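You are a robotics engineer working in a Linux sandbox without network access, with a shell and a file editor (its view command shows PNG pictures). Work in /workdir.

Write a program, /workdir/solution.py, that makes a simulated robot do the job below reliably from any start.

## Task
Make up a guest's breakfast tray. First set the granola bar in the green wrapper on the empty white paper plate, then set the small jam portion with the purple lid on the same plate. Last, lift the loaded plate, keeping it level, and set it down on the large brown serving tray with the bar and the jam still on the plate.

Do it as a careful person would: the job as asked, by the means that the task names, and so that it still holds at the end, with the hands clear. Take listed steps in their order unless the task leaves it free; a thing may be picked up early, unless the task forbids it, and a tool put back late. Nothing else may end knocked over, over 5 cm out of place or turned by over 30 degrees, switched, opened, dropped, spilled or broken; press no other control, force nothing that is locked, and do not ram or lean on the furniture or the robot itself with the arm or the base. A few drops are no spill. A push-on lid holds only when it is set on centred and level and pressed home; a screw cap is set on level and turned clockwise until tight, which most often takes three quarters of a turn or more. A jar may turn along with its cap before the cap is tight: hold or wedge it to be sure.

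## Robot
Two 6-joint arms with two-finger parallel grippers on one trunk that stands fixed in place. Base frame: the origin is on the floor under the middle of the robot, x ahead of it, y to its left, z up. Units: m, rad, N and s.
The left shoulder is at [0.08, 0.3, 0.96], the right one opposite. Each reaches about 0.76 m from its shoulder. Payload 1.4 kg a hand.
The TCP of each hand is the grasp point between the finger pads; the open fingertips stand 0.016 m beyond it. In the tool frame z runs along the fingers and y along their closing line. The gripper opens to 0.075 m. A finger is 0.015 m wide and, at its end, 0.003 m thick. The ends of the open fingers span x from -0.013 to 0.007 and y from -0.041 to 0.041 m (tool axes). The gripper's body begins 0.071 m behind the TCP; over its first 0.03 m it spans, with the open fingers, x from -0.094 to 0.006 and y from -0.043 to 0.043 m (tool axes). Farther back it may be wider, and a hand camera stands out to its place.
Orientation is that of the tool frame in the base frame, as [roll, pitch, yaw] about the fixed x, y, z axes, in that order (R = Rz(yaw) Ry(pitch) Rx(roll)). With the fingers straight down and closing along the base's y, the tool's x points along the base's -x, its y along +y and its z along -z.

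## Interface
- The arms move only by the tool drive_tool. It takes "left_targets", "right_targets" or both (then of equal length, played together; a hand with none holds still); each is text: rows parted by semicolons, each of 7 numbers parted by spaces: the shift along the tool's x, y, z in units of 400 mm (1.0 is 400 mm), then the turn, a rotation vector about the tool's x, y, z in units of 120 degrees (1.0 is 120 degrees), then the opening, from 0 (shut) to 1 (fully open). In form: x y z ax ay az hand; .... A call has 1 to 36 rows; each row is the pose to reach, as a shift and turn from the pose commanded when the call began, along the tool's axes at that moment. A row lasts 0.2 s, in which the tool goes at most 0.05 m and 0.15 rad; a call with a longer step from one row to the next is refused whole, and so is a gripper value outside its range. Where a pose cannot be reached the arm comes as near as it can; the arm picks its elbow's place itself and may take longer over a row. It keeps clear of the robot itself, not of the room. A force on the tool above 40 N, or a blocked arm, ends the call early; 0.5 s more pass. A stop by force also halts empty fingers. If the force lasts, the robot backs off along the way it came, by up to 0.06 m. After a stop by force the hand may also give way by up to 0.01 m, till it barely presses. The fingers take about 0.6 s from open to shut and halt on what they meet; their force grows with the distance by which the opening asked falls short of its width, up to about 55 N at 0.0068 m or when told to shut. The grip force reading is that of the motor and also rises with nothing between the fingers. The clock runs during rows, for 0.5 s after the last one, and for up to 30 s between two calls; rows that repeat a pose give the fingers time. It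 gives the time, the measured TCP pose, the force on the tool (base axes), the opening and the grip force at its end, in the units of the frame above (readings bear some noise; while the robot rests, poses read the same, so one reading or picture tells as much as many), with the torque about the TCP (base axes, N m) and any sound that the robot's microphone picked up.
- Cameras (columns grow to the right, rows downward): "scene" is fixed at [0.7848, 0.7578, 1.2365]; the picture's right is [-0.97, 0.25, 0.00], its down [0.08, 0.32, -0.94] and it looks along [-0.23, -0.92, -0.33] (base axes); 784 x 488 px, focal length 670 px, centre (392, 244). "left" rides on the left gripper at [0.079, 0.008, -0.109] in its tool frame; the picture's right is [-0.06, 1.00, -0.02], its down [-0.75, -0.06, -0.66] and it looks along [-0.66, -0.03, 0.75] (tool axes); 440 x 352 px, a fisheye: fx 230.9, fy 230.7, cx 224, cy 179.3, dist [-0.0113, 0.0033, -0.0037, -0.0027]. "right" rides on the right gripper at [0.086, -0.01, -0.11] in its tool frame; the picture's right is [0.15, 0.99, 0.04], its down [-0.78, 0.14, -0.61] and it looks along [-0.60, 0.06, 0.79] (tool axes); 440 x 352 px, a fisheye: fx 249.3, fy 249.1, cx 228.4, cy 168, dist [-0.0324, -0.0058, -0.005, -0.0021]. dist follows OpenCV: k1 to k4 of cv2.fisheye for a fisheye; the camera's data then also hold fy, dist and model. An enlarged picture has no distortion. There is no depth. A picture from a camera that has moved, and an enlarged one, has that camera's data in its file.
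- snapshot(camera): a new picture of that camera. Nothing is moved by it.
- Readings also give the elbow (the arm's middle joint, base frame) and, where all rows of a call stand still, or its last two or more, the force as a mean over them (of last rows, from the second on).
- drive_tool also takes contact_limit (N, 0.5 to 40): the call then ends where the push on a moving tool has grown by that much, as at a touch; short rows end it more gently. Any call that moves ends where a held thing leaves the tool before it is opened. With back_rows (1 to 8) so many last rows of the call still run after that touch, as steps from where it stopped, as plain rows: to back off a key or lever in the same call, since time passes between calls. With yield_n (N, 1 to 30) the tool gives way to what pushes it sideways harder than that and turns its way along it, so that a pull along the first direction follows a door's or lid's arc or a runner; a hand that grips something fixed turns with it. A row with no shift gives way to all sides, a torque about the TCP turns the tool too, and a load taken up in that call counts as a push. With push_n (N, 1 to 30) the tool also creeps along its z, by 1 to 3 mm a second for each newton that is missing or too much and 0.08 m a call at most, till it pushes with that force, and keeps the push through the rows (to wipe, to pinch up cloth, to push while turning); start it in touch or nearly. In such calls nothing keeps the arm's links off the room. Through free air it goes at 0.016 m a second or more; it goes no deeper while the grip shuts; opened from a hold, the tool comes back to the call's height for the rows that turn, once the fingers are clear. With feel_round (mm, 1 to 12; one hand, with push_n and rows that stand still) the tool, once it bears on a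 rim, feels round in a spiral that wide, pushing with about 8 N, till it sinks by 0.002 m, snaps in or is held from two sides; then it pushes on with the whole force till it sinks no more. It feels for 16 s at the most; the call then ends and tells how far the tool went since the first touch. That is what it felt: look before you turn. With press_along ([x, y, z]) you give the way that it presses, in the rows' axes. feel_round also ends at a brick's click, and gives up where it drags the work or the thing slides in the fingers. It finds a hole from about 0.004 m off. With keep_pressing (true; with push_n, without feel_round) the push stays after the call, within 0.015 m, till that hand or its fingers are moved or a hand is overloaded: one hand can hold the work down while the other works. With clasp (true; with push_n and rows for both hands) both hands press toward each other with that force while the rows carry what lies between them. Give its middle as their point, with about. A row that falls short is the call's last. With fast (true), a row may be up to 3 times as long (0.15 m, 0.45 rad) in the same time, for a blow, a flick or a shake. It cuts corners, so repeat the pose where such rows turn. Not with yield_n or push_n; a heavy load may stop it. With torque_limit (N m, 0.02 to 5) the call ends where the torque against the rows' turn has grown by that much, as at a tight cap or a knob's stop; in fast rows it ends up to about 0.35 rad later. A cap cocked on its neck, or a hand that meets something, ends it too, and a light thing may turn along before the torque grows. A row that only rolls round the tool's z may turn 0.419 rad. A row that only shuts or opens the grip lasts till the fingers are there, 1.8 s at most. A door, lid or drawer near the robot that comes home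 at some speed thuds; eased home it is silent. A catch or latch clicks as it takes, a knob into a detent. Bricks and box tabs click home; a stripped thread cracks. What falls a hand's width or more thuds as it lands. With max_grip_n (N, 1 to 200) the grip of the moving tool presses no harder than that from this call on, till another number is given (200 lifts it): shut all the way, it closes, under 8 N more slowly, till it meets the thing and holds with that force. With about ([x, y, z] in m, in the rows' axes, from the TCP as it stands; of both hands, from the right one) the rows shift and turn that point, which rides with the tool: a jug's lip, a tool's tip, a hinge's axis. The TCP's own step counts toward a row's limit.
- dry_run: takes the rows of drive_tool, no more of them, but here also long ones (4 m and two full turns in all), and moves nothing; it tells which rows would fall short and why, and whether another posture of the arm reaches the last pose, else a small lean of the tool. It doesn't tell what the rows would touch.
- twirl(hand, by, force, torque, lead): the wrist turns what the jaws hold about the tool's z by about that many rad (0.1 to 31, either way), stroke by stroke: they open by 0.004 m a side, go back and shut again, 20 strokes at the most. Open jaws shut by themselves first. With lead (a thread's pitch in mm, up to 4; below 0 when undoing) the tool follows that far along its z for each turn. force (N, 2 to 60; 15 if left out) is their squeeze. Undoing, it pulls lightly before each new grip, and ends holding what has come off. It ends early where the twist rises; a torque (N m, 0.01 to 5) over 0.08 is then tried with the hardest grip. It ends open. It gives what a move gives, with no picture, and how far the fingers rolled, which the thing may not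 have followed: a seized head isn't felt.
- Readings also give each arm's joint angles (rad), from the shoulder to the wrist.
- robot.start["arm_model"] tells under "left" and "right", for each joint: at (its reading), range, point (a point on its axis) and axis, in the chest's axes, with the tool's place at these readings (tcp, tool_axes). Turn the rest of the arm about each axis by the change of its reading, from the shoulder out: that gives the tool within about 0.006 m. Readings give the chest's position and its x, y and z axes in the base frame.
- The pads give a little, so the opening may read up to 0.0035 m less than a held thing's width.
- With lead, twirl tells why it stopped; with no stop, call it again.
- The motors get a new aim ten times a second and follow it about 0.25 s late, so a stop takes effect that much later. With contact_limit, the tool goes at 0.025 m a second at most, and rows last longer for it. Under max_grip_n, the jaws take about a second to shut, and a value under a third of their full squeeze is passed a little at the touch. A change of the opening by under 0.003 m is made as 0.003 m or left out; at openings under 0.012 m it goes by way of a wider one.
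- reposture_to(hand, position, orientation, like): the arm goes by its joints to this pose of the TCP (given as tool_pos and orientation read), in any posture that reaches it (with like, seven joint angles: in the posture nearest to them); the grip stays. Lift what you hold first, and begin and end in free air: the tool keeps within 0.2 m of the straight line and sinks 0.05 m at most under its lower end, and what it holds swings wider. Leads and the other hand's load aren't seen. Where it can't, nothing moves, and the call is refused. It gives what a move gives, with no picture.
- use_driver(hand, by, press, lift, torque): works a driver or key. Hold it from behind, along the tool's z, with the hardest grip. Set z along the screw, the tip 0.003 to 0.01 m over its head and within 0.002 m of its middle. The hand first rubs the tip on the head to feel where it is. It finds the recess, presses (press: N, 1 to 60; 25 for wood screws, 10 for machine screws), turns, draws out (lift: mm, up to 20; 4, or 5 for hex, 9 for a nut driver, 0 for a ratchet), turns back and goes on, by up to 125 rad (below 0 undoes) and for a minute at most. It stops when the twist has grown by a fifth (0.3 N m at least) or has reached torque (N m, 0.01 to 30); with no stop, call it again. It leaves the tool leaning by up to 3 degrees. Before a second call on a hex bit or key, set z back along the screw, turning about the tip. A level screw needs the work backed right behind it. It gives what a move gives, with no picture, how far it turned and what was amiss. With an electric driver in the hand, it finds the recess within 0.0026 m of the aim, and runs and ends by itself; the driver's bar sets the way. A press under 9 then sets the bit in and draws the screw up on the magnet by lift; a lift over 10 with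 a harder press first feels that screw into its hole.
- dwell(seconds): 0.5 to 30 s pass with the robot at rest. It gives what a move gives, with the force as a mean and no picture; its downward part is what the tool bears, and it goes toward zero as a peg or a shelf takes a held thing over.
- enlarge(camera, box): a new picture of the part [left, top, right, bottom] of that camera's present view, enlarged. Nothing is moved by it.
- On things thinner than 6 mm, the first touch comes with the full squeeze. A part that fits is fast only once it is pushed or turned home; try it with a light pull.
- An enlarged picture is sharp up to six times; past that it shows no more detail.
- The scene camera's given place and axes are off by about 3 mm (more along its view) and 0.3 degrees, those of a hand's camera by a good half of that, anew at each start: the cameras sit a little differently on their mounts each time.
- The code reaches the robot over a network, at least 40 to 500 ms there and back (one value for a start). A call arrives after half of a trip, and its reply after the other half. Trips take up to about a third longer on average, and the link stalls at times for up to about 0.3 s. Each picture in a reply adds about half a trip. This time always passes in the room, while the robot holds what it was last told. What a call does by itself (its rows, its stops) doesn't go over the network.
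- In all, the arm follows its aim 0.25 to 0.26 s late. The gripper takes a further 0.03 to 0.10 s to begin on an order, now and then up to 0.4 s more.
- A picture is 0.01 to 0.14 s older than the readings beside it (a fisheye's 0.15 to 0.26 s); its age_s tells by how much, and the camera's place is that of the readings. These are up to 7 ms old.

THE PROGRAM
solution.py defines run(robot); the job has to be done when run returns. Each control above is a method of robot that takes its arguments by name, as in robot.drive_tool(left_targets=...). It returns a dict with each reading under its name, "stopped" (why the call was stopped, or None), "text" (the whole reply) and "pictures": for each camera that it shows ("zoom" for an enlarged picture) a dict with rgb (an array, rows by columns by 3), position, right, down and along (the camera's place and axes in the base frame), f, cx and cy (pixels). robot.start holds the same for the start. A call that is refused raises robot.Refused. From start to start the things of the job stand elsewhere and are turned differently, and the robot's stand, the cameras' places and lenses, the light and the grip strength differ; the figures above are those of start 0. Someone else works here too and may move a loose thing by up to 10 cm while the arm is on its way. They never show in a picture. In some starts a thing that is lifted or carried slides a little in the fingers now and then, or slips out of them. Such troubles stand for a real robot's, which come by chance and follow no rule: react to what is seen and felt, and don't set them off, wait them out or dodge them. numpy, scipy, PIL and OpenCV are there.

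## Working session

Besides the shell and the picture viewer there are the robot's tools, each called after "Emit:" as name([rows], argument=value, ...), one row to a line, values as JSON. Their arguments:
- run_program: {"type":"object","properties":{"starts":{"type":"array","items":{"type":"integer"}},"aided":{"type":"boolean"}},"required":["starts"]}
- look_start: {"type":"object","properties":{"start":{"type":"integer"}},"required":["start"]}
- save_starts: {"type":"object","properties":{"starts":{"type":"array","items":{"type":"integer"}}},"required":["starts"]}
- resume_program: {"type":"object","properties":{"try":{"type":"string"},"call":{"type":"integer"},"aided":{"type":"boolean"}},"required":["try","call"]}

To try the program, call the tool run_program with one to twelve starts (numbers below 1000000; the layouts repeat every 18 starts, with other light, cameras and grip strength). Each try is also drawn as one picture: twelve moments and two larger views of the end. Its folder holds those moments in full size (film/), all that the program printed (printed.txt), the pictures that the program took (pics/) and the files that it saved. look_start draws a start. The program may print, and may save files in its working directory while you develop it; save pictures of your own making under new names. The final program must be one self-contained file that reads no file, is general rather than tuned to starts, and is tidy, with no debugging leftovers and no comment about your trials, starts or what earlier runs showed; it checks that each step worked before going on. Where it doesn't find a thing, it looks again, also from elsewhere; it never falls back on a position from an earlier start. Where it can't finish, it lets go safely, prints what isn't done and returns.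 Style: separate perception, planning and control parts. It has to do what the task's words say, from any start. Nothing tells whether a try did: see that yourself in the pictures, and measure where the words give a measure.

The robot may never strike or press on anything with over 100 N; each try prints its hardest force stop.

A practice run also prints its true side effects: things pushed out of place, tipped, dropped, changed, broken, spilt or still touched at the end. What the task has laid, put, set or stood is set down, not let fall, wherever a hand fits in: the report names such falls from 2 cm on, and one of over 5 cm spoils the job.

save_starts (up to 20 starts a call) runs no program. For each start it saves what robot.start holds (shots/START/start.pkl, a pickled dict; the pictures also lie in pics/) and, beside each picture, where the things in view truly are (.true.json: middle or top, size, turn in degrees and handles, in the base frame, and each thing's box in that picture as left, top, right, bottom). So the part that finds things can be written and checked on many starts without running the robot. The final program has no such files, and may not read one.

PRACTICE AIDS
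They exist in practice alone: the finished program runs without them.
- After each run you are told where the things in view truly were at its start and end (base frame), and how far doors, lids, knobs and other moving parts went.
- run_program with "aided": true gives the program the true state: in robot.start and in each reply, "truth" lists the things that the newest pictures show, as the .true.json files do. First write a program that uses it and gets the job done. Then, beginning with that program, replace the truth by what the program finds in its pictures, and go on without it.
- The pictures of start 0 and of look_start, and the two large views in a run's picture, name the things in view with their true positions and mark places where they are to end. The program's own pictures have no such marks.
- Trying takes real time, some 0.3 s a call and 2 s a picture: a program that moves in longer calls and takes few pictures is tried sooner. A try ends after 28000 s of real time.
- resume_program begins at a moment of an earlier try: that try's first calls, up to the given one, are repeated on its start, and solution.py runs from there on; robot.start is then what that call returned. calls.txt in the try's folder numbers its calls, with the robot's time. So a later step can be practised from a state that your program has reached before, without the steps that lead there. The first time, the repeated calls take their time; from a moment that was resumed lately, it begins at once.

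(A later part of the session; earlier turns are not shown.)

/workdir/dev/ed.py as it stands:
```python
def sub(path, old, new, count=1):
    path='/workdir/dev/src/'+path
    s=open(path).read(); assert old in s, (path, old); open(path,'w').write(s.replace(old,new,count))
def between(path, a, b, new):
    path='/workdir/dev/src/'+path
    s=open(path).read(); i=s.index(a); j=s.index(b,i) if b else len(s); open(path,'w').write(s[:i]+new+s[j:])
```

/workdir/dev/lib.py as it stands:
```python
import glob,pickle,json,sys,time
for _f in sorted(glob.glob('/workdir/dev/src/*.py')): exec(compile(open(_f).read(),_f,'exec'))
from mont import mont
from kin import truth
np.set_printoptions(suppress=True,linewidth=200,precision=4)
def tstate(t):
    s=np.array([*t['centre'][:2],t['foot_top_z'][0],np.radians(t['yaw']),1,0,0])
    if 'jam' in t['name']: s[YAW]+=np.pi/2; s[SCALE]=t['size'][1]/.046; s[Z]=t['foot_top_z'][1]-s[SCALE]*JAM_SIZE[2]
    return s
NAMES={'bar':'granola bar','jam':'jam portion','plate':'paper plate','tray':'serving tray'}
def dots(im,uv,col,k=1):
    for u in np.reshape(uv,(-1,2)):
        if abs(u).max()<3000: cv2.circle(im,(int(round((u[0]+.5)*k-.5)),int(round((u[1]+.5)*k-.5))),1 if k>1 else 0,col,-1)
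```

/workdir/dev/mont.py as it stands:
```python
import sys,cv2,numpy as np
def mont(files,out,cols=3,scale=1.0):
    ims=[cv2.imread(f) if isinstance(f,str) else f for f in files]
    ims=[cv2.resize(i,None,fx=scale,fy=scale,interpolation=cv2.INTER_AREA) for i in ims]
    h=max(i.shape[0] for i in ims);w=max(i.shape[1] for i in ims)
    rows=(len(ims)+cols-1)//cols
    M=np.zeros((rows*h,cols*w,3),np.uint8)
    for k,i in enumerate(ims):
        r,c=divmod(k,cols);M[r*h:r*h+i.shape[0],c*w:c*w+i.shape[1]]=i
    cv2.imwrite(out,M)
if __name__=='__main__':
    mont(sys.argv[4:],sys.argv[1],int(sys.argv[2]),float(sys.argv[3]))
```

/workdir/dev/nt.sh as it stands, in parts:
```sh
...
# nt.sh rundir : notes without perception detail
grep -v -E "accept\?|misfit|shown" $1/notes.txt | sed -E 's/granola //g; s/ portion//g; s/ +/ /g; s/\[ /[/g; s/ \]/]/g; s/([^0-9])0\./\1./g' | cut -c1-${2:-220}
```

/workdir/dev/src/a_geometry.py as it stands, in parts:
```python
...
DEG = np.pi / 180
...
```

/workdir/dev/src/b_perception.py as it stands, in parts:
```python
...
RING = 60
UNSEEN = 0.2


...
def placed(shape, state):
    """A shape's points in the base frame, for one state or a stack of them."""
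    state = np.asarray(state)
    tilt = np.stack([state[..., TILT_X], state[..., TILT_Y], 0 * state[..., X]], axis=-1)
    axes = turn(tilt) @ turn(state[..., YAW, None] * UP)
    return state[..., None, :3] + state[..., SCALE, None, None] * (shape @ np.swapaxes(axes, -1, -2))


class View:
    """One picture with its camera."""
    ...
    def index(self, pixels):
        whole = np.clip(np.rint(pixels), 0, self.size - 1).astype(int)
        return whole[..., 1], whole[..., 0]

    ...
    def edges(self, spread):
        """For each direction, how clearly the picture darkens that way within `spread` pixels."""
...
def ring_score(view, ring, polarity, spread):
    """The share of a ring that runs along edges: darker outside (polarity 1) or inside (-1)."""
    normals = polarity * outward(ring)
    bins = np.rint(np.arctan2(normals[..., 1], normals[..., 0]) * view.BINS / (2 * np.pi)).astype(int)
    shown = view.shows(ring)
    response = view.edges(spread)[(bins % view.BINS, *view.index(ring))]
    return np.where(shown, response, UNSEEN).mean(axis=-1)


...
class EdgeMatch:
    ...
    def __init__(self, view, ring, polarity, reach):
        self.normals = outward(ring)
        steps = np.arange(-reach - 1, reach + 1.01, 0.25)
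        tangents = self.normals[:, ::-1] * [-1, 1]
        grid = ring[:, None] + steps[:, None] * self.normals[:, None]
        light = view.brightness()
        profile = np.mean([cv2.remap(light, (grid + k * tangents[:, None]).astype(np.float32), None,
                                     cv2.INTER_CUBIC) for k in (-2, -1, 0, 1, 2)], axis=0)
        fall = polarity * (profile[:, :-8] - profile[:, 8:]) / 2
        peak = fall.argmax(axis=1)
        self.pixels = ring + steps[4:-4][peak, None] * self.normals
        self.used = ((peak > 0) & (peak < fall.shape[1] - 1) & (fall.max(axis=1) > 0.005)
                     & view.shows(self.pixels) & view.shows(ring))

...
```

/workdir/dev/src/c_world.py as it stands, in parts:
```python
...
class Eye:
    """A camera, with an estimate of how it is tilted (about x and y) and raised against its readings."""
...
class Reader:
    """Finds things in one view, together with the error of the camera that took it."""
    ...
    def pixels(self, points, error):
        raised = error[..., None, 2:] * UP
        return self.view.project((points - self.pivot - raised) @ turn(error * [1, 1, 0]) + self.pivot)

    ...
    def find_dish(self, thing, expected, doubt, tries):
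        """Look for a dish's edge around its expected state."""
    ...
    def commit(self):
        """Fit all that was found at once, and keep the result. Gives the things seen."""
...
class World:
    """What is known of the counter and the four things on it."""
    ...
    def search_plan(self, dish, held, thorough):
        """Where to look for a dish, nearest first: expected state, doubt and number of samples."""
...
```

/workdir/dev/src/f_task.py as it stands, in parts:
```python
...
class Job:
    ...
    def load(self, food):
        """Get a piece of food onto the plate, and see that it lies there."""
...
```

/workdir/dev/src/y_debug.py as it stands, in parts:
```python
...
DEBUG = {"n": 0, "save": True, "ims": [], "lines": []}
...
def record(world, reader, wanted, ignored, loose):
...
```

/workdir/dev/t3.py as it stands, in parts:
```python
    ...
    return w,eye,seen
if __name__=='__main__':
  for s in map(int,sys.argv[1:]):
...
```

View /workdir/dev/m2.png

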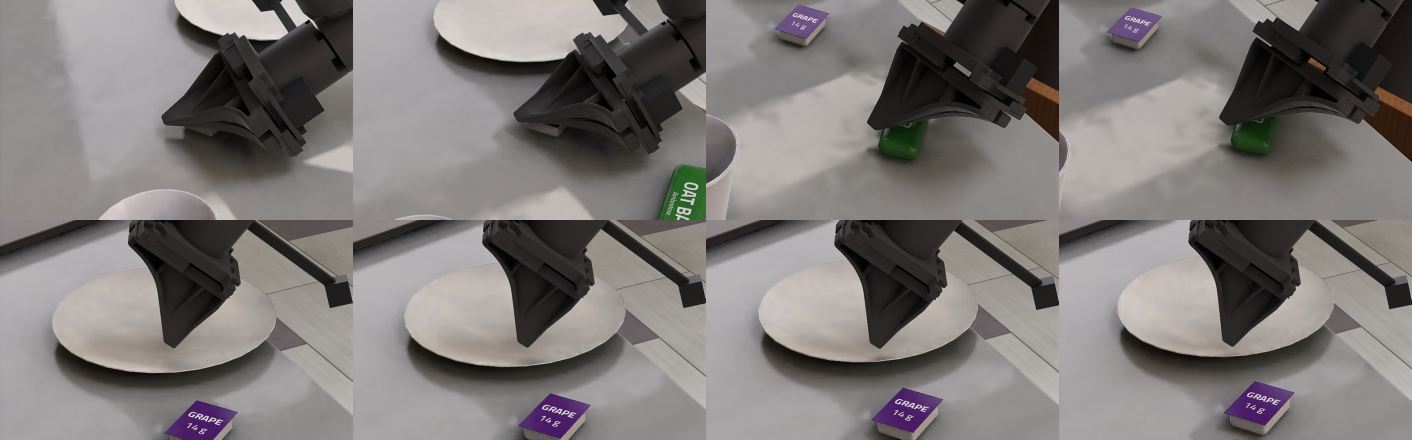

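```bash
cd /workdir/dev && python3 - <<'EOF'
from ed import *
sub('b_perception.py','UNSEEN = 0.2\n','UNSEEN = 0.2            # what a hidden stretch of an edge counts for\nREVERSED = 0.7          # and one whose shading is the other way round, as on white against white\n')
sub('b_perception.py','''    response = view.edges(spread)[(bins % view.BINS, *view.index(ring))]
    return np.where(shown, response, UNSEEN).mean(axis=-1)''','''    due, reversed_ = (view.edges(spread)[((bins + k) % view.BINS, *view.index(ring))] for k in (0, view.BINS // 2))
    return np.where(shown, np.maximum(due, REVERSED * (polarity > 0) * reversed_), UNSEEN).mean(axis=-1)''')
sub('b_perception.py','''        peak = fall.argmax(axis=1)''','''        fall = np.maximum(fall, -REVERSED ** 2 * (polarity > 0) * fall)
        peak = fall.argmax(axis=1)''')
EOF
cat > t7.py <<'EOF'
# true / false plate scores on saved looks, priors taken from notes.txt
from lib import *
import re
from multiprocessing import Pool
DEBUG['save']=False
def cases():
    for d in sorted(glob.glob('../runs/0*_start*')):
        if int(d.split('/')[-1][:3])<9: continue
        plate=None;errs={}
        for l in open(d+'/notes.txt'):
            m=re.match(r'LOOK (\d+) (\w+) err \[(.*?)\]',l)
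            if not m: continue
            n,eye=int(m[1]),m[2]
            if eye!='scene' and plate is not None and eye in errs: yield d,n,eye,errs[eye],plate
            p=re.search(r'\| plate \[(.*?)\]',l)
            if '010_start3' in d and n>=4 or '010_start0' in d and n>=5: break
            errs[eye]=np.array(m[3].split(),float)*[DEG,DEG,1e-3]
            if p and eye!='scene':
                q=np.array(p[1].split(),float)
                if abs(q[5])+abs(q[6])==0: plate=q
def one(c):
    d,n,name,err,plate=c
    D=pickle.load(open(f'{d}/look{n:02d}.pkl','rb'));v=View(D['pic']);v.hidden=D['hidden']
    out=[]
    for mode in ('near','any'):
        w=World(.96);w.counter=plate[2];e=Eye(name,[1.1*DEG,1.1*DEG,.007]);e.error=err
        r=Reader(v,e,D['pivot'],w.counter);DEBUG['lines'].clear()
        if mode=='near': w.plate.state=plate.copy()
        else:
            v.hidden=v.hidden.copy(); px=r.pixels(placed(w.plate.shape,st),er); cv2.polylines(v.hidden,[np.rint(px).astype(np.int32)],True,1,14)
        ok=r.find_dish(w.plate,*next(w.search_plan(w.plate,False,True)))
        t=DEBUG['lines'][0].split()
        if mode=='near':
            st,er=(r.found[0].state if ok else plate),r.error
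            r.commit();record(w,r,[],[],0);im=DEBUG['ims'][-1];cv2.putText(im,f'{d[8:]} {n}',(100,340),0,.6,(0,255,255),2)
        out+=[round(float(t[2]),2),round(float(t[4]),2),bool(ok)]
    return d[8:],n,out,((er-err)*[1/DEG,1/DEG,1e3]).round(1),im
if __name__=='__main__':
    with Pool(8) as p: res=p.map(one,list(cases()))
    bad=[]
    for d,n,o,de,im in res:
        if o[0]>.35 and (o[1]<.75*o[0] or abs(de[2])>9): print(d,n,o,de); bad.append(im)
    print(len(res),'false any',sorted([r[2][4] for r in res])[::-1][:14])
    mont(bad[:16],'m1.png',4,.85)
EOF
nproc; time OMP_NUM_THREADS=1 python3 t7.py
```

```text
2
009_start0 5 [0.7, 0.4, True, 0.68, 0.47, True] [ 2.2 -0.5 -5.8]
009_start0 6 [1.0, 0.79, True, 1.0, 0.37, False] [ 2.1 -0.5 13.9]
009_start0 14 [0.8, 0.46, True, 0.58, 0.25, False] [ 1.2  1.  -9.8]
009_start0 18 [0.8, 0.42, True, 1.0, 0.34, False] [-0.8  0.9 -7.1]
009_start0 19 [0.65, 0.33, True, 1.0, 0.43, False] [ 0.1  0.1 -0.1]
009_start0 20 [0.52, 0.2, False, 1.0, 0.41, False] [0. 0. 0.]
009_start0 21 [1.0, 0.54, True, 1.0, 0.32, False] [ 0.9 -0.4  3.3]
009_start0 22 [0.82, 0.41, True, 1.0, 0.33, False] [-0.8 -0.  -8. ]
009_start0 23 [0.65, 0.38, True, 1.0, 0.47, True] [ 0.1 -0.1  0.3]
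009_start0 24 [0.55, 0.21, False, 1.0, 0.44, False] [0. 0. 0.]
009_start0 25 [1.0, 0.7, True, 1.0, 0.31, False] [ 0.8 -0.6  2.4]
009_start0 26 [0.8, 0.43, True, 1.0, 0.33, False] [-0.8  0.1 -7.5]
009_start0 27 [0.67, 0.32, True, 1.0, 0.43, False] [ 0.1 -0.4 -3.2]
009_start0 28 [0.52, 0.15, False, 1.0, 0.46, True] [0. 0. 0.]
009_start0 29 [1.0, 0.51, True, 1.0, 0.25, False] [ 0.9 -0.5  3. ]
009_start0 30 [0.83, 0.57, True, 1.0, 0.34, False] [-0.8 -0.2 -7.9]
009_start0 31 [0.67, 0.26, False, 1.0, 0.46, True] [0. 0. 0.]
009_start0 32 [1.0, 0.7, True, 1.0, 0.26, False] [ 1.1 -0.5  2. ]
009_start0 33 [0.8, 0.47, True, 1.0, 0.36, False] [-0.8  0.1 -6.9]
009_start0 34 [0.65, 0.33, True, 1.0, 0.49, True] [0.  0.2 0.2]
009_start0 35 [0.57, 0.19, False, 1.0, 0.34, False] [0. 0. 0.]
009_start0 36 [1.0, 0.69, True, 1.0, 0.27, False] [ 1.1 -0.6  2. ]
009_start0 37 [0.8, 0.4, True, 1.0, 0.36, False] [-0.9 -0.  -7.6]
009_start0 38 [0.65, 0.34, True, 1.0, 0.41, False] [ 0.1  0.  -3.8]
009_start0 39 [0.57, 0.26, False, 1.0, 0.39, False] [0. 0. 0.]
009_start1 10 [0.72, 0.51, True, 0.88, 0.42, True] [0.8 1.2 0.9]
009_start1 15 [0.6, 0.47, True, 1.0, 0.48, True] [  0.3   1.3 -18.5]
009_start1 17 [0.78, 0.08, False, 0.73, 0.67, True] [0. 0. 0.]
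009_start3 3 [0.4, 0.1, False, 0.73, 0.28, False] [0. 0. 0.]
009_start3 6 [1.0, 0.44, False, 1.0, 0.32, False] [0. 0. 0.]
009_start3 8 [1.0, 0.56, True, 1.0, 0.32, False] [-1.2 -0.7 -3.9]
009_start3 10 [1.0, 0.55, True, 1.0, 0.35, False] [-0.1 -0.  -0.7]
009_start3 12 [1.0, 0.55, True, 1.0, 0.32, False] [-0.2  0.  -1.7]
009_start3 14 [1.0, 0.52, True, 1.0, 0.31, False] [-0.   0.1  0. ]
010_start0 4 [0.65, 0.16, False, 0.77, 0.29, False] [0. 0. 0.]
010_start0 5 [0.73, 0.54, True, 0.73, 0.32, False] [ 2.  -0.6  2.3]
010_start2 3 [0.85, 0.63, True, 0.82, 0.43, True] [ 1.5 -1.5  1.8]
010_start2 4 [0.92, 0.69, True, 1.0, 0.53, True] [0.5 0.3 1.5]
010_start2 6 [0.53, 0.39, True, 0.72, 0.22, False] [-0.4  0.8 -5.3]
010_start2 8 [0.82, 0.55, True, 1.0, 0.37, False] [-1.   0.   6.4]
010_start2 10 [0.53, 0.34, True, 0.78, 0.33, False] [ 0.4  0.7 -4.9]
010_start2 16 [0.65, 0.48, True, 0.77, 0.37, True] [  1.    0.5 -18.9]
010_start2 20 [0.65, 0.02, False, 0.8, 0.75, True] [0. 0. 0.]
010_start3 4 [0.78, 0.36, True, 1.0, 0.49, True] [-0.9 -1.5 -5.5]
010_start5 17 [0.57, 0.49, True, 0.72, 0.25, False] [  1.3   0.5 -18.4]
010_start5 21 [0.43, 0.02, False, 1.0, 0.92, True] [0. 0. 0.]
012_start2 3 [0.82, 0.6, True, 1.0, 0.33, False] [ 1.2 -1.5  1.5]
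012_start2 6 [0.83, 0.55, True, 1.0, 0.38, False] [-0.5  0.1  7.6]
012_start2 7 [0.95, 0.69, True, 1.0, 0.36, False] [ 1.5 -0.1  4.3]
012_start2 8 [0.93, 0.67, True, 1.0, 0.46, True] [ 0.3  0.2 -2. ]
012_start2 12 [0.83, 0.57, True, 1.0, 0.37, False] [-0.4 -0.2  0.9]
012_start2 18 [0.8, 0.56, True, 1.0, 0.38, False] [-0.8 -0.1  0.1]
012_start2 22 [1.0, 0.68, True, 0.78, 0.43, True] [-0.   0.7 -0.6]
012_start2 26 [0.65, 0.49, True, 0.72, 0.37, True] [ -0.2  -0.4 -18.9]
012_start2 30 [0.85, 0.12, False, 0.78, 0.73, True] [0. 0. 0.]
126 false any [0.92, 0.75, 0.73, 0.67, 0.59, 0.58, 0.53, 0.53, 0.51, 0.5, 0.49, 0.49, 0.49, 0.49]
real	1m9.584s
user	1m57.755s
sys	0m18.326s
```

View /workdir/dev/m1.png

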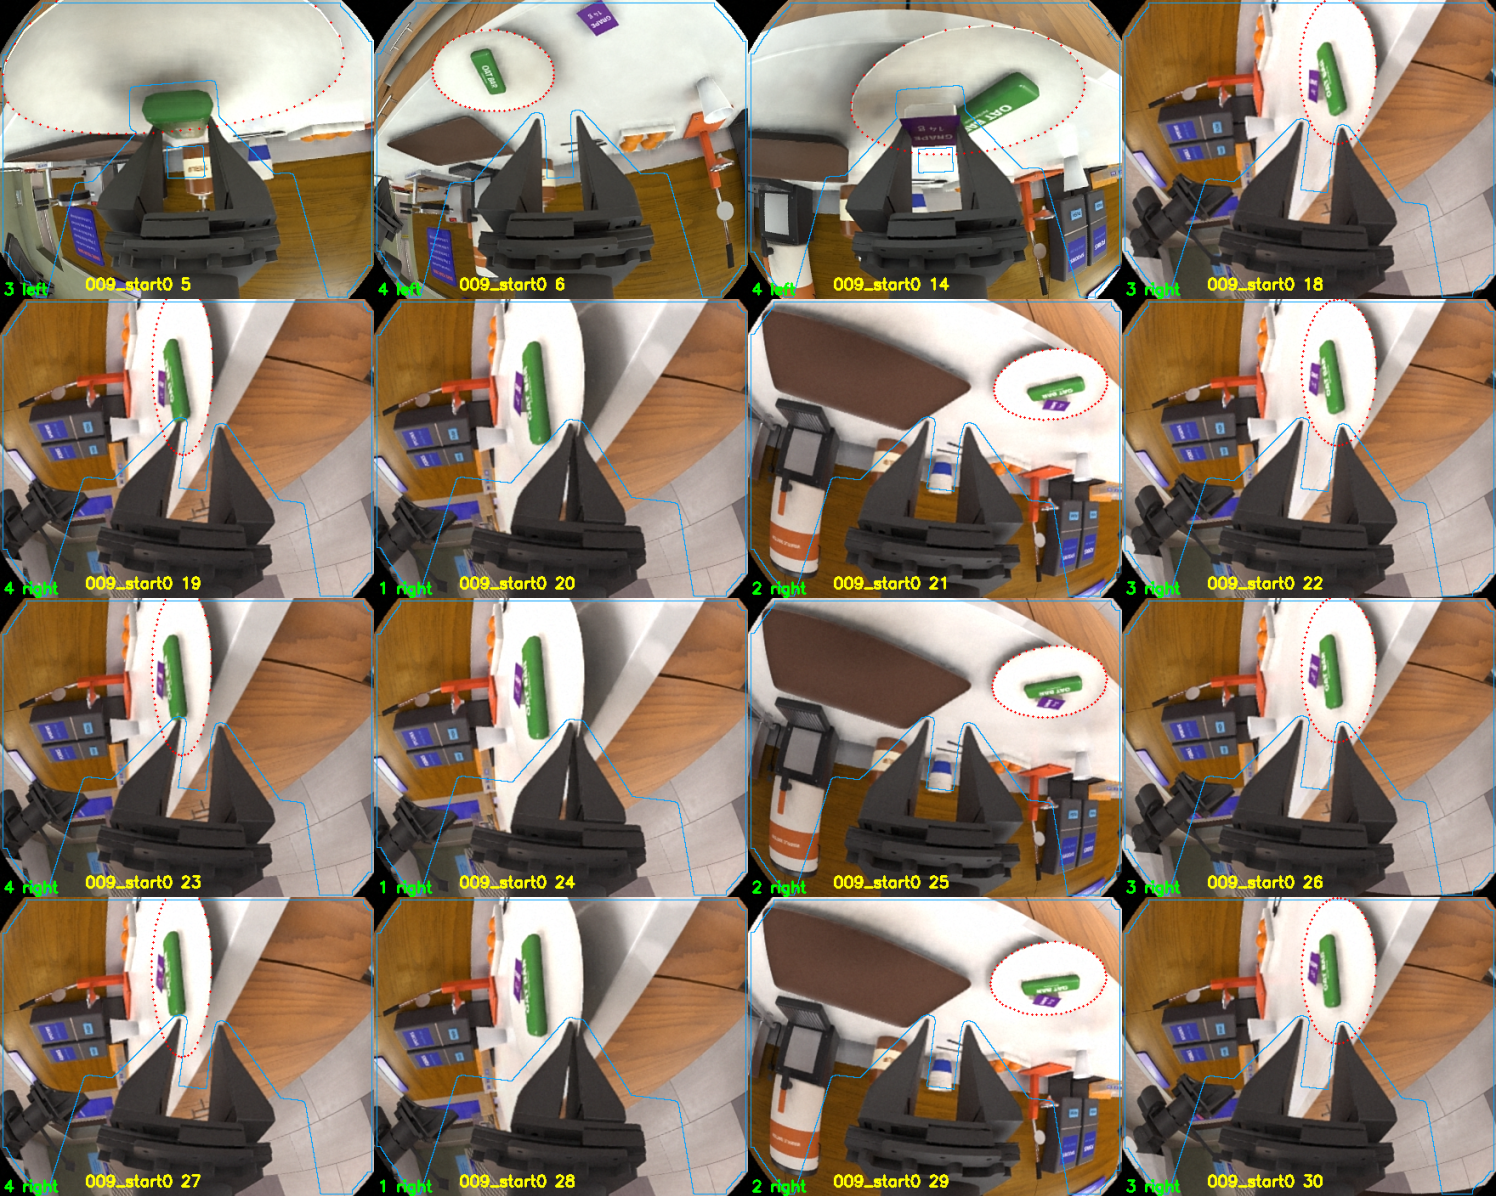

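```bash
cd /workdir/dev && ls -la . src && cat mk.sh ed.py nt.sh && cat src/a_*.py
```

```text
.:
total 3848
drwxr-xr-x 3 agent agent    4096 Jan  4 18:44 .
drwxr-xr-x 8 agent agent    4096 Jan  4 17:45 ..
-rwxr-xr-x 1 agent agent      96 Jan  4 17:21 build.sh
-rw-r--r-- 1 agent agent    1517 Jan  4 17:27 cam.py
-rw-r--r-- 1 agent agent     420 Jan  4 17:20 cams.py
-rw-r--r-- 1 agent agent    1304 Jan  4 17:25 e1.py
-rw-r--r-- 1 agent agent    1569 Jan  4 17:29 e2.py
-rw-r--r-- 1 agent agent     836 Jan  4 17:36 e3.py
-rw-r--r-- 1 agent agent     344 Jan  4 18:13 ed.py
-rw-r--r-- 1 agent agent    2676 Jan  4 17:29 explib.py
-rw-r--r-- 1 agent agent    3542 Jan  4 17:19 kin.py
-rw-r--r-- 1 agent agent     736 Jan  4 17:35 lib.py
-rw-r--r-- 1 agent agent 2998938 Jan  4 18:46 m1.png
-rw-r--r-- 1 agent agent  655970 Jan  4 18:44 m2.png
-rwxr-xr-x 1 agent agent     249 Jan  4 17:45 mk.sh
-rw-r--r-- 1 agent agent     583 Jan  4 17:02 mont.py
-rwxr-xr-x 1 agent agent     222 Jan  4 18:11 nt.sh
-rw-r--r-- 1 agent agent    1385 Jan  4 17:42 o1.txt
-rw-r--r-- 1 agent agent    1035 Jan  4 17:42 o2.txt
-rw-r--r-- 1 agent agent     490 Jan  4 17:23 reach.py
drwxr-xr-x 2 agent agent    4096 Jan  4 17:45 src
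-rw-r--r-- 1 agent agent  155396 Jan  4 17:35 t1.pkl
-rw-r--r-- 1 agent agent    2492 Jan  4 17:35 t1.py
-rw-r--r-- 1 agent agent    2856 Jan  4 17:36 t2.py
-rw-r--r-- 1 agent agent     802 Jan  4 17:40 t3.py
-rw-r--r-- 1 agent agent    1531 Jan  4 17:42 t4.py
-rw-r--r-- 1 agent agent     885 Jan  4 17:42 t5.py
-rw-r--r-- 1 agent agent     983 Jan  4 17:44 t6.py
-rw-r--r-- 1 agent agent    2179 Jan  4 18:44 t7.py
-rw-r--r-- 1 agent agent     550 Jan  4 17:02 tab.py
-rw-r--r-- 1 agent agent    1440 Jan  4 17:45 x1.py
-rw-r--r-- 1 agent agent    1400 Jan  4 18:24 x2.py
-rw-r--r-- 1 agent agent    1429 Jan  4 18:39 x3.py

src:
total 88
drwxr-xr-x 2 agent agent  4096 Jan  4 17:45 .
drwxr-xr-x 3 agent agent  4096 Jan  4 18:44 ..
-rw-r--r-- 1 agent agent  5507 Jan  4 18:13 a_geometry.py
-rw-r--r-- 1 agent agent 11078 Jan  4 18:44 b_perception.py
-rw-r--r-- 1 agent agent 13585 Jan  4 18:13 c_world.py
-rw-r--r-- 1 agent agent 15967 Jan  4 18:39 d_planning.py
-rw-r--r-- 1 agent agent  6007 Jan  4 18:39 e_control.py
-rw-r--r-- 1 agent agent 13525 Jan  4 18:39 f_task.py
-rw-r--r-- 1 agent agent  3295 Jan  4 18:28 y_debug.py
#!/bin/bash
# mk.sh extra.py : debug build ; mk.sh final : clean build
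cd /workdir/dev
if [ "$1" = final ]; then cat src/[a-f]_*.py | grep -v '#DBG$' > ../solution.py; else cat src/*.py "$@" > ../solution.py; fi
python3 -m py_compile ../solution.py
def sub(path, old, new, count=1):
    path='/workdir/dev/src/'+path
    s=open(path).read(); assert old in s, (path, old); open(path,'w').write(s.replace(old,new,count))
def between(path, a, b, new):
    path='/workdir/dev/src/'+path
    s=open(path).read(); i=s.index(a); j=s.index(b,i) if b else len(s); open(path,'w').write(s[:i]+new+s[j:])
#!/bin/bash
# nt.sh rundir : notes without perception detail
grep -v -E "accept\?|misfit|shown" $1/notes.txt | sed -E 's/granola //g; s/ portion//g; s/ +/ /g; s/\[ /[/g; s/ \]/]/g; s/([^0-9])0\./\1./g' | cut -c1-${2:-220}
"""Set the granola bar and the jam on the paper plate, then the plate on the serving tray.

The arms' readings are off by several degrees, so every approach is guided by the hand's own
camera: the outlines of the things in a picture tell where the hand truly is against them.
"""
from dataclasses import dataclass
from itertools import product

import cv2
import numpy as np
from scipy.optimize import least_squares
from scipy.spatial.transform import Rotation

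# ======================================================================================
# Geometry
# ======================================================================================

AHEAD, LEFT, UP = np.eye(3)
FINGERS_DOWN = np.diag([-1.0, 1.0, -1.0])
DEG = np.pi / 180


def turn(vector):
    """Rotation matrix of a rotation vector (or a stack of them)."""
    return Rotation.from_rotvec(vector).as_matrix()


def rotvec(matrix):
    return Rotation.from_matrix(matrix).as_rotvec()


def unit(v):
    return v / (np.linalg.norm(v, axis=-1, keepdims=True) + 1e-12)


def heading(angle):
    return np.stack([np.cos(angle), np.sin(angle), np.zeros(np.shape(angle))], axis=-1)


def bearing(v):
    return np.arctan2(v[1], v[0])


def span(v):
    """Level length of a vector."""
    return np.hypot(v[..., 0], v[..., 1])


def wrap(angle, period=2 * np.pi):
    return (angle + period / 2) % period - period / 2


@dataclass
class Pose:
    """A rigid frame: its origin and its axes as columns."""
    p: np.ndarray
    R: np.ndarray

    def __call__(self, points):
        return np.asarray(points) @ self.R.T + self.p

    def __matmul__(self, other):
        return Pose(self(other.p), self.R @ other.R)

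    def inverse(self):
        return Pose(-self.R.T @ self.p, self.R.T)

    def shifted(self, by):
        return Pose(self.p + by, self.R)

    def distance(self, other):
        """How far apart two poses are; a turn counts by the arc of a short lever."""
        return max(np.linalg.norm(other.p - self.p), 0.33 * np.linalg.norm(rotvec(self.R.T @ other.R)))

    def toward(self, other, part):
        return Pose(self.p + part * (other.p - self.p),
                    self.R @ turn(part * rotvec(self.R.T @ other.R)))


class Kinematics:
    """Closed-form model of one arm: a swivel, three parallel hinges and a two-joint wrist."""
    JOINTS = [0, 1, 3, 4, 5, 6]

    def __init__(self, start, side):
        model, chest = start["arm_model"][side], np.array(start["chest position"])
        self.rest = np.array(model["at"])[self.JOINTS]
        self.limits = np.array(model["range"])[self.JOINTS]
        self.points = np.array(model["point"])[self.JOINTS] + chest
        self.axes = unit(np.array(model["axis"])[self.JOINTS])
        self.tool = Pose(np.array(model["tcp"]) + chest, turn(rotvec(np.array(model["tool_axes"]).T)))
        self.base = self.points[0]
        points, axes = self.points, self.axes
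        wrist = points[4] + axes[4] * ((points[5] - points[4]) @ axes[4])
        self.wrist = self.tool.inverse()(wrist)
        self.links = np.linalg.norm(np.diff([*points[1:4], wrist], axis=0), axis=1)
        along = self.tool.R[:, 2]
        self.signs = np.sign([axes[0, 2], 1, 1, 1, axes[4] @ np.cross(along, axes[1]), axes[5] @ along])
        self.zero = np.zeros(6)
        self.zero = self.rest - self.solve(self.tool.p, self.tool.R)[0]

    def solve(self, p, R):
        """Joint angles for tool poses (stacks allowed), and the reach that is left to spare."""
        upper, fore, hand = self.links
        wrist = p + R @ self.wrist - self.base
        swivel = np.arctan2(wrist[..., 1], wrist[..., 0])
        local = turn(-swivel[..., None] * UP) @ R
        slope = np.arctan2(local[..., 0, 2], local[..., 2, 2]) % (2 * np.pi)
        out = span(wrist) - hand * np.sin(slope) - span(self.points[1] - self.base)
        high = wrist[..., 2] - hand * np.cos(slope) - (self.points[1] - self.base)[2]
        reach = np.hypot(out, high)
        elbow = np.arccos(np.clip((reach ** 2 - upper ** 2 - fore ** 2) / (2 * upper * fore), -1, 1))
        shoulder = np.arctan2(out, high) - np.arctan2(fore * np.sin(elbow), upper + fore * np.cos(elbow))
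        pin = np.sin(slope)[..., None] * local[..., 2, :] - np.cos(slope)[..., None] * local[..., 0, :]
        angles = np.stack([swivel, shoulder, elbow, slope - shoulder - elbow,
                           np.arcsin(np.clip(local[..., 1, 2], -1, 1)),
                           np.arctan2(pin[..., 1], -pin[..., 0])], axis=-1)
        return self.zero + self.signs * angles, upper + fore - reach

    def slack(self, p, R):
        """About how many metres the poses lie inside what the arm can do (below 0: outside)."""
        angles, spare = self.solve(p, R)
        room = np.minimum(angles - self.limits[:, 0], self.limits[:, 1] - angles).min(axis=-1)
        return np.minimum(spare, 0.15 * room)


# The gripper, in tool axes. A finger's corners are given with y counted from its inner face.
FULL_OPENING = 0.075
FINGERTIP = np.array([[x, y, 0.016] for x in (-0.004, 0.007) for y in (0, 0.003)])
FINGER = np.array([*FINGERTIP, [0.007, 0, -0.06], [0.007, 0.028, -0.06], [0.007, 0.028, -0.047],
                   [-0.05, 0.028, -0.05], [-0.06, 0, -0.06]])
PALM = np.array(list(product((-0.094, 0.008), (-0.055, 0.055), (-0.05, -0.13))))


def finger_points(corners, width):
    """These corners on both fingers at the given opening, one array a finger."""
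    return [(corners + LEFT * width / 2) * [1, side, 1] for side in (1, -1)]
```

```bash
cd /workdir/dev && cat src/b_*.py
```

```text
# ======================================================================================
# Perception
# ======================================================================================

PLATE_RADIUS, PLATE_WELL, PLATE_HEIGHT, PLATE_FLOOR = 0.1075, 0.074, 0.017, 0.006
TRAY_SIZE, TRAY_WALL, TRAY_FLOOR = np.array([0.4, 0.3, 0.018]), 0.014, 0.008
BAR_SIZE = np.array([0.109, 0.034, 0.0155])
JAM_SIZE = np.array([0.0505, 0.037, 0.014])
RING = 60
UNSEEN = 0.2            # what a hidden stretch of an edge counts for
REVERSED = 0.7          # and one whose shading is the other way round, as on white against white


def plate_shape():
    """The plate's rim."""
    return np.array([PLATE_RADIUS * heading(k * 2 * np.pi / RING) + PLATE_HEIGHT * UP for k in range(RING)])


def tray_shape(corner=0.025):
    """The tray's rim, then its foot."""
    ring = []
    for k, signs in enumerate([(1, 1, 2), (-1, 1, 2), (-1, -1, 2), (1, -1, 2)]):
        centre = (TRAY_SIZE / 2 - [corner, corner, 0]) * signs
        ring += [centre + corner * heading(a * DEG) for a in np.linspace(90 * k, 90 * k + 90, 7)]
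    ring = np.array(ring + ring[:1])
    way = np.r_[0, np.cumsum(span(np.diff(ring, axis=0)))]
    even = np.linspace(0, way[-1], RING, endpoint=False)
    rim = np.stack([np.interp(even, way, ring[:, k]) for k in range(3)], axis=1)
    return np.concatenate([rim, rim * [*(1 - 2 * TRAY_WALL / TRAY_SIZE[:2]), 0]])


def bar_shape(rounding=0.007):
    ball = unit(np.array([d for d in product((0, 0.45, 1), repeat=3) if max(d) == 1]))
    corner = BAR_SIZE / 2 - rounding + rounding * ball
    return np.concatenate([corner * signs for signs in product((-1, 1), repeat=3)]) + UP * BAR_SIZE / 2


def jam_shape():
    return np.array([JAM_SIZE * [x, y, 1] for x in (-0.5, 0.5) for y in (-0.5, 0.5)])


X, Y, Z, YAW, SCALE, TILT_X, TILT_Y = range(7)


def placed(shape, state):
    """A shape's points in the base frame, for one state or a stack of them."""
    state = np.asarray(state)
    tilt = np.stack([state[..., TILT_X], state[..., TILT_Y], 0 * state[..., X]], axis=-1)
    axes = turn(tilt) @ turn(state[..., YAW, None] * UP)
    return state[..., None, :3] + state[..., SCALE, None, None] * (shape @ np.swapaxes(axes, -1, -2))


class View:
    """One picture with its camera."""
    BINS = 24

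    def __init__(self, picture):
        self.data = picture
        self.rgb = picture["rgb"].astype(np.float32)
        self.size = np.array(self.rgb.shape[1::-1])
        self.camera = Pose(np.array(picture["position"]),
                           np.array([picture[k] for k in ("right", "down", "along")]).T)
        self.focal = np.array([picture["f"], picture.get("fy", picture["f"])])
        self.centre = np.array([picture["cx"], picture["cy"]])
        self.fisheye = picture.get("model") == "fisheye"
        self.hidden = np.ones(self.rgb.shape[:2], np.uint8)
        self.hidden[3:-3, 3:-3] = 0
        if self.fisheye:
            unlit = (cv2.blur(self.rgb.max(axis=2), (5, 5)) < 9).astype(np.uint8)
            self.hidden |= cv2.dilate(unlit, np.ones((13, 13), np.uint8))
        self.edge_maps = {}

    def project(self, points):
        d = (points - self.camera.p) @ self.camera.R
        off = span(d) + 1e-9
        angle = np.arctan2(off, d[..., 2])
        if self.fisheye:
            radius = angle * np.polyval([*self.data["dist"][::-1], 1], np.minimum(angle, 1.2) ** 2)
        else:
            radius = np.tan(np.minimum(angle, 1.4))
        return self.centre + self.focal * d[..., :2] * (radius / off)[..., None]

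    def rays(self, pixels):
        """Unit directions (base frame) through these pixels."""
        flat = (np.asarray(pixels, float) - self.centre) / self.focal
        radius = span(flat) + 1e-9
        if self.fisheye:
            table = np.linspace(0, 1.2, 100)
            angle = np.interp(radius, table * np.polyval([*self.data["dist"][::-1], 1], table ** 2), table)
        else:
            angle = np.arctan(radius)
        sideways = flat * (np.sin(angle) / radius)[..., None]
        return np.concatenate([sideways, np.cos(angle)[..., None]], axis=-1) @ self.camera.R.T

    def index(self, pixels):
        whole = np.clip(np.rint(pixels), 0, self.size - 1).astype(int)
        return whole[..., 1], whole[..., 0]

    def shows(self, pixels):
        return self.hidden[self.index(pixels)] == 0

    def hide(self, points, margin=5):
        """Mark the picture of a convex body as covering what lies behind it."""
        hull = cv2.convexHull(np.rint(self.project(points)).astype(np.int32))
        cv2.fillConvexPoly(self.hidden, hull, 1)
        cv2.polylines(self.hidden, [hull], True, 1, 2 * margin)

    def brightness(self):
        return np.log(cv2.GaussianBlur(self.rgb.mean(axis=2), (0, 0), 1.0) + 20)

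    def edges(self, spread):
        """For each direction, how clearly the picture darkens that way within `spread` pixels."""
        if spread not in self.edge_maps:
            if spread == 0:
                down, across = np.gradient(-self.brightness())
                strength, angle = np.hypot(across, down), np.arctan2(down, across)
                strength = strength ** 2 / (strength ** 2 + 0.008 ** 2)
                maps = [strength * np.maximum(np.cos(angle - k * 2 * np.pi / self.BINS), 0) ** 16
                        for k in range(self.BINS)]
            else:
                disc = cv2.getStructuringElement(cv2.MORPH_ELLIPSE, (2 * spread + 1,) * 2)
                maps = [cv2.GaussianBlur(cv2.dilate(cv2.GaussianBlur(m, (0, 0), 1.2), disc), (0, 0), spread / 2)
                        for m in self.edges(0)]
            self.edge_maps[spread] = np.array(maps, np.float32)
        return self.edge_maps[spread]


def outward(ring):
    """Outward normals of closed rings of pixels."""
    along = unit(np.roll(ring, -1, axis=-2) - np.roll(ring, 1, axis=-2))
    normals = along[..., ::-1] * [1, -1]
    facing = (normals * (ring - ring.mean(axis=-2, keepdims=True))).sum(axis=(-1, -2), keepdims=True)
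    return normals * np.sign(facing)


def silhouette(pixels):
    """The outer edge of one ring of pixels, or of two rings that lie one over the other."""
    upper, lower = pixels[..., :RING, :], pixels[..., RING:, :]
    if not lower.size:
        return upper
    return np.where(((lower - upper) * outward(upper)).sum(axis=-1, keepdims=True) > 0, lower, upper)


def ring_score(view, ring, polarity, spread):
    """The share of a ring that runs along edges: darker outside (polarity 1) or inside (-1)."""
    normals = polarity * outward(ring)
    bins = np.rint(np.arctan2(normals[..., 1], normals[..., 0]) * view.BINS / (2 * np.pi)).astype(int)
    shown = view.shows(ring)
    due, reversed_ = (view.edges(spread)[((bins + k) % view.BINS, *view.index(ring))] for k in (0, view.BINS // 2))
    return np.where(shown, np.maximum(due, REVERSED * (polarity > 0) * reversed_), UNSEEN).mean(axis=-1)


def best_guess(score, unknowns, tries):
    """The z, taken as about standard normal, with the best score(z, spread): coarse to fine, by sampling."""
    random = np.random.default_rng(0)
    guesses = random.normal(size=(tries, unknowns)) * random.uniform(0.4, 1.3, (tries, 1))
    for spread, keep in ((8, 100), (8, 60), (4, 40), (4, 30), (2, 25), (2, 20), (1, 15), (1, 15), (0, 15), (0, 15)):
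        best = guesses[np.argsort(0.002 * (guesses ** 2).sum(axis=1) - score(guesses, spread))[:keep]]
        a, b, c = best[random.integers(keep, size=(3, 700))]
        jitter = (spread + 1) * 10 ** random.uniform(-3, -1.5, (700, 1)) * random.normal(size=a.shape)
        guesses = np.concatenate([best, a + np.maximum(random.uniform(-0.3, 0.8, (700, 1)), 0) * (b - c) + jitter])
    return guesses[0]


class EdgeMatch:
    """Points of a brightness edge that lie near a ring of pixels."""
    NOISE = 1.5

    def __init__(self, view, ring, polarity, reach):
        self.normals = outward(ring)
        steps = np.arange(-reach - 1, reach + 1.01, 0.25)
        tangents = self.normals[:, ::-1] * [-1, 1]
        grid = ring[:, None] + steps[:, None] * self.normals[:, None]
        light = view.brightness()
        profile = np.mean([cv2.remap(light, (grid + k * tangents[:, None]).astype(np.float32), None,
                                     cv2.INTER_CUBIC) for k in (-2, -1, 0, 1, 2)], axis=0)
        fall = polarity * (profile[:, :-8] - profile[:, 8:]) / 2
        fall = np.maximum(fall, -REVERSED ** 2 * (polarity > 0) * fall)
        peak = fall.argmax(axis=1)
        self.pixels = ring + steps[4:-4][peak, None] * self.normals
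        self.used = ((peak > 0) & (peak < fall.shape[1] - 1) & (fall.max(axis=1) > 0.005)
                     & view.shows(self.pixels) & view.shows(ring))

    def errors(self, pixels):
        return ((silhouette(pixels) - self.pixels) * self.normals).sum(axis=1)[self.used]


class PatchMatch:
    """The convex outline of a patch of colour, as its extent in each of many directions."""
    NOISE = 3.0
    WAYS = np.array([heading(a * DEG)[:2] for a in range(0, 360, 10)])

    def __init__(self, view, outline):
        self.outline = outline
        extent = outline @ self.WAYS.T
        self.extent = extent.max(axis=0)
        covered = cv2.dilate(view.hidden, np.ones((5, 5), np.uint8))[view.index(outline)] > 0
        self.used = ~((extent > self.extent - 0.5) & covered[:, None]).any(axis=0)
        self.middle = (outline.min(axis=0) + outline.max(axis=0)) / 2

    def errors(self, pixels):
        return ((pixels @ self.WAYS.T).max(axis=0) - self.extent)[self.used]


def colour_patches(view, colour, white):
    """Outlines of the green or purple patches in a picture, given the counter's colour in it."""
    rgb = cv2.GaussianBlur(view.rgb, (0, 0), 0.7) / white
    red, green, blue = np.moveaxis(rgb, 2, 0)
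    if colour == "green":
        tint = green - np.maximum(red, blue)
        sure = tint > 0.03 + 0.16 * green
    else:
        tint = (0.4 * red + 0.6 * blue) - green
        balanced = (red - green > 0.3 * (blue - green)) & (blue - green > 0.55 * (red - green))
        sure = (tint > 0.03 + 0.09 * green) & balanced
    sure = cv2.morphologyEx((sure & (view.hidden == 0)).astype(np.uint8), cv2.MORPH_CLOSE, np.ones((5, 5), np.uint8))
    count, labels, boxes, _ = cv2.connectedComponentsWithStats(sure)
    patches = []
    for label in 1 + np.argsort(-boxes[1:, 4])[:8]:
        left, top, wide, tall, area = boxes[label]
        if area < 20:
            break
        window = np.s_[max(top - 4, 0):top + tall + 4, max(left - 4, 0):left + wide + 4]
        core = (labels[window] == label).astype(np.uint8)
        cue = tint[window] / (rgb[window].mean(axis=2) + 0.6)
        level = 0.4 * np.median(cue[core > 0])
        cue = cue * cv2.dilate(core, np.ones((5, 5), np.uint8))
        fine = cv2.resize(cue.astype(np.float32), None, fx=4, fy=4, interpolation=cv2.INTER_LINEAR) > level
        hull = cv2.convexHull(cv2.findNonZero(fine.astype(np.uint8)))[:, 0]
        patches.append(PatchMatch(view, (hull - 1.5) / 4 + [window[1].start, window[0].start]))
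    return patches
```

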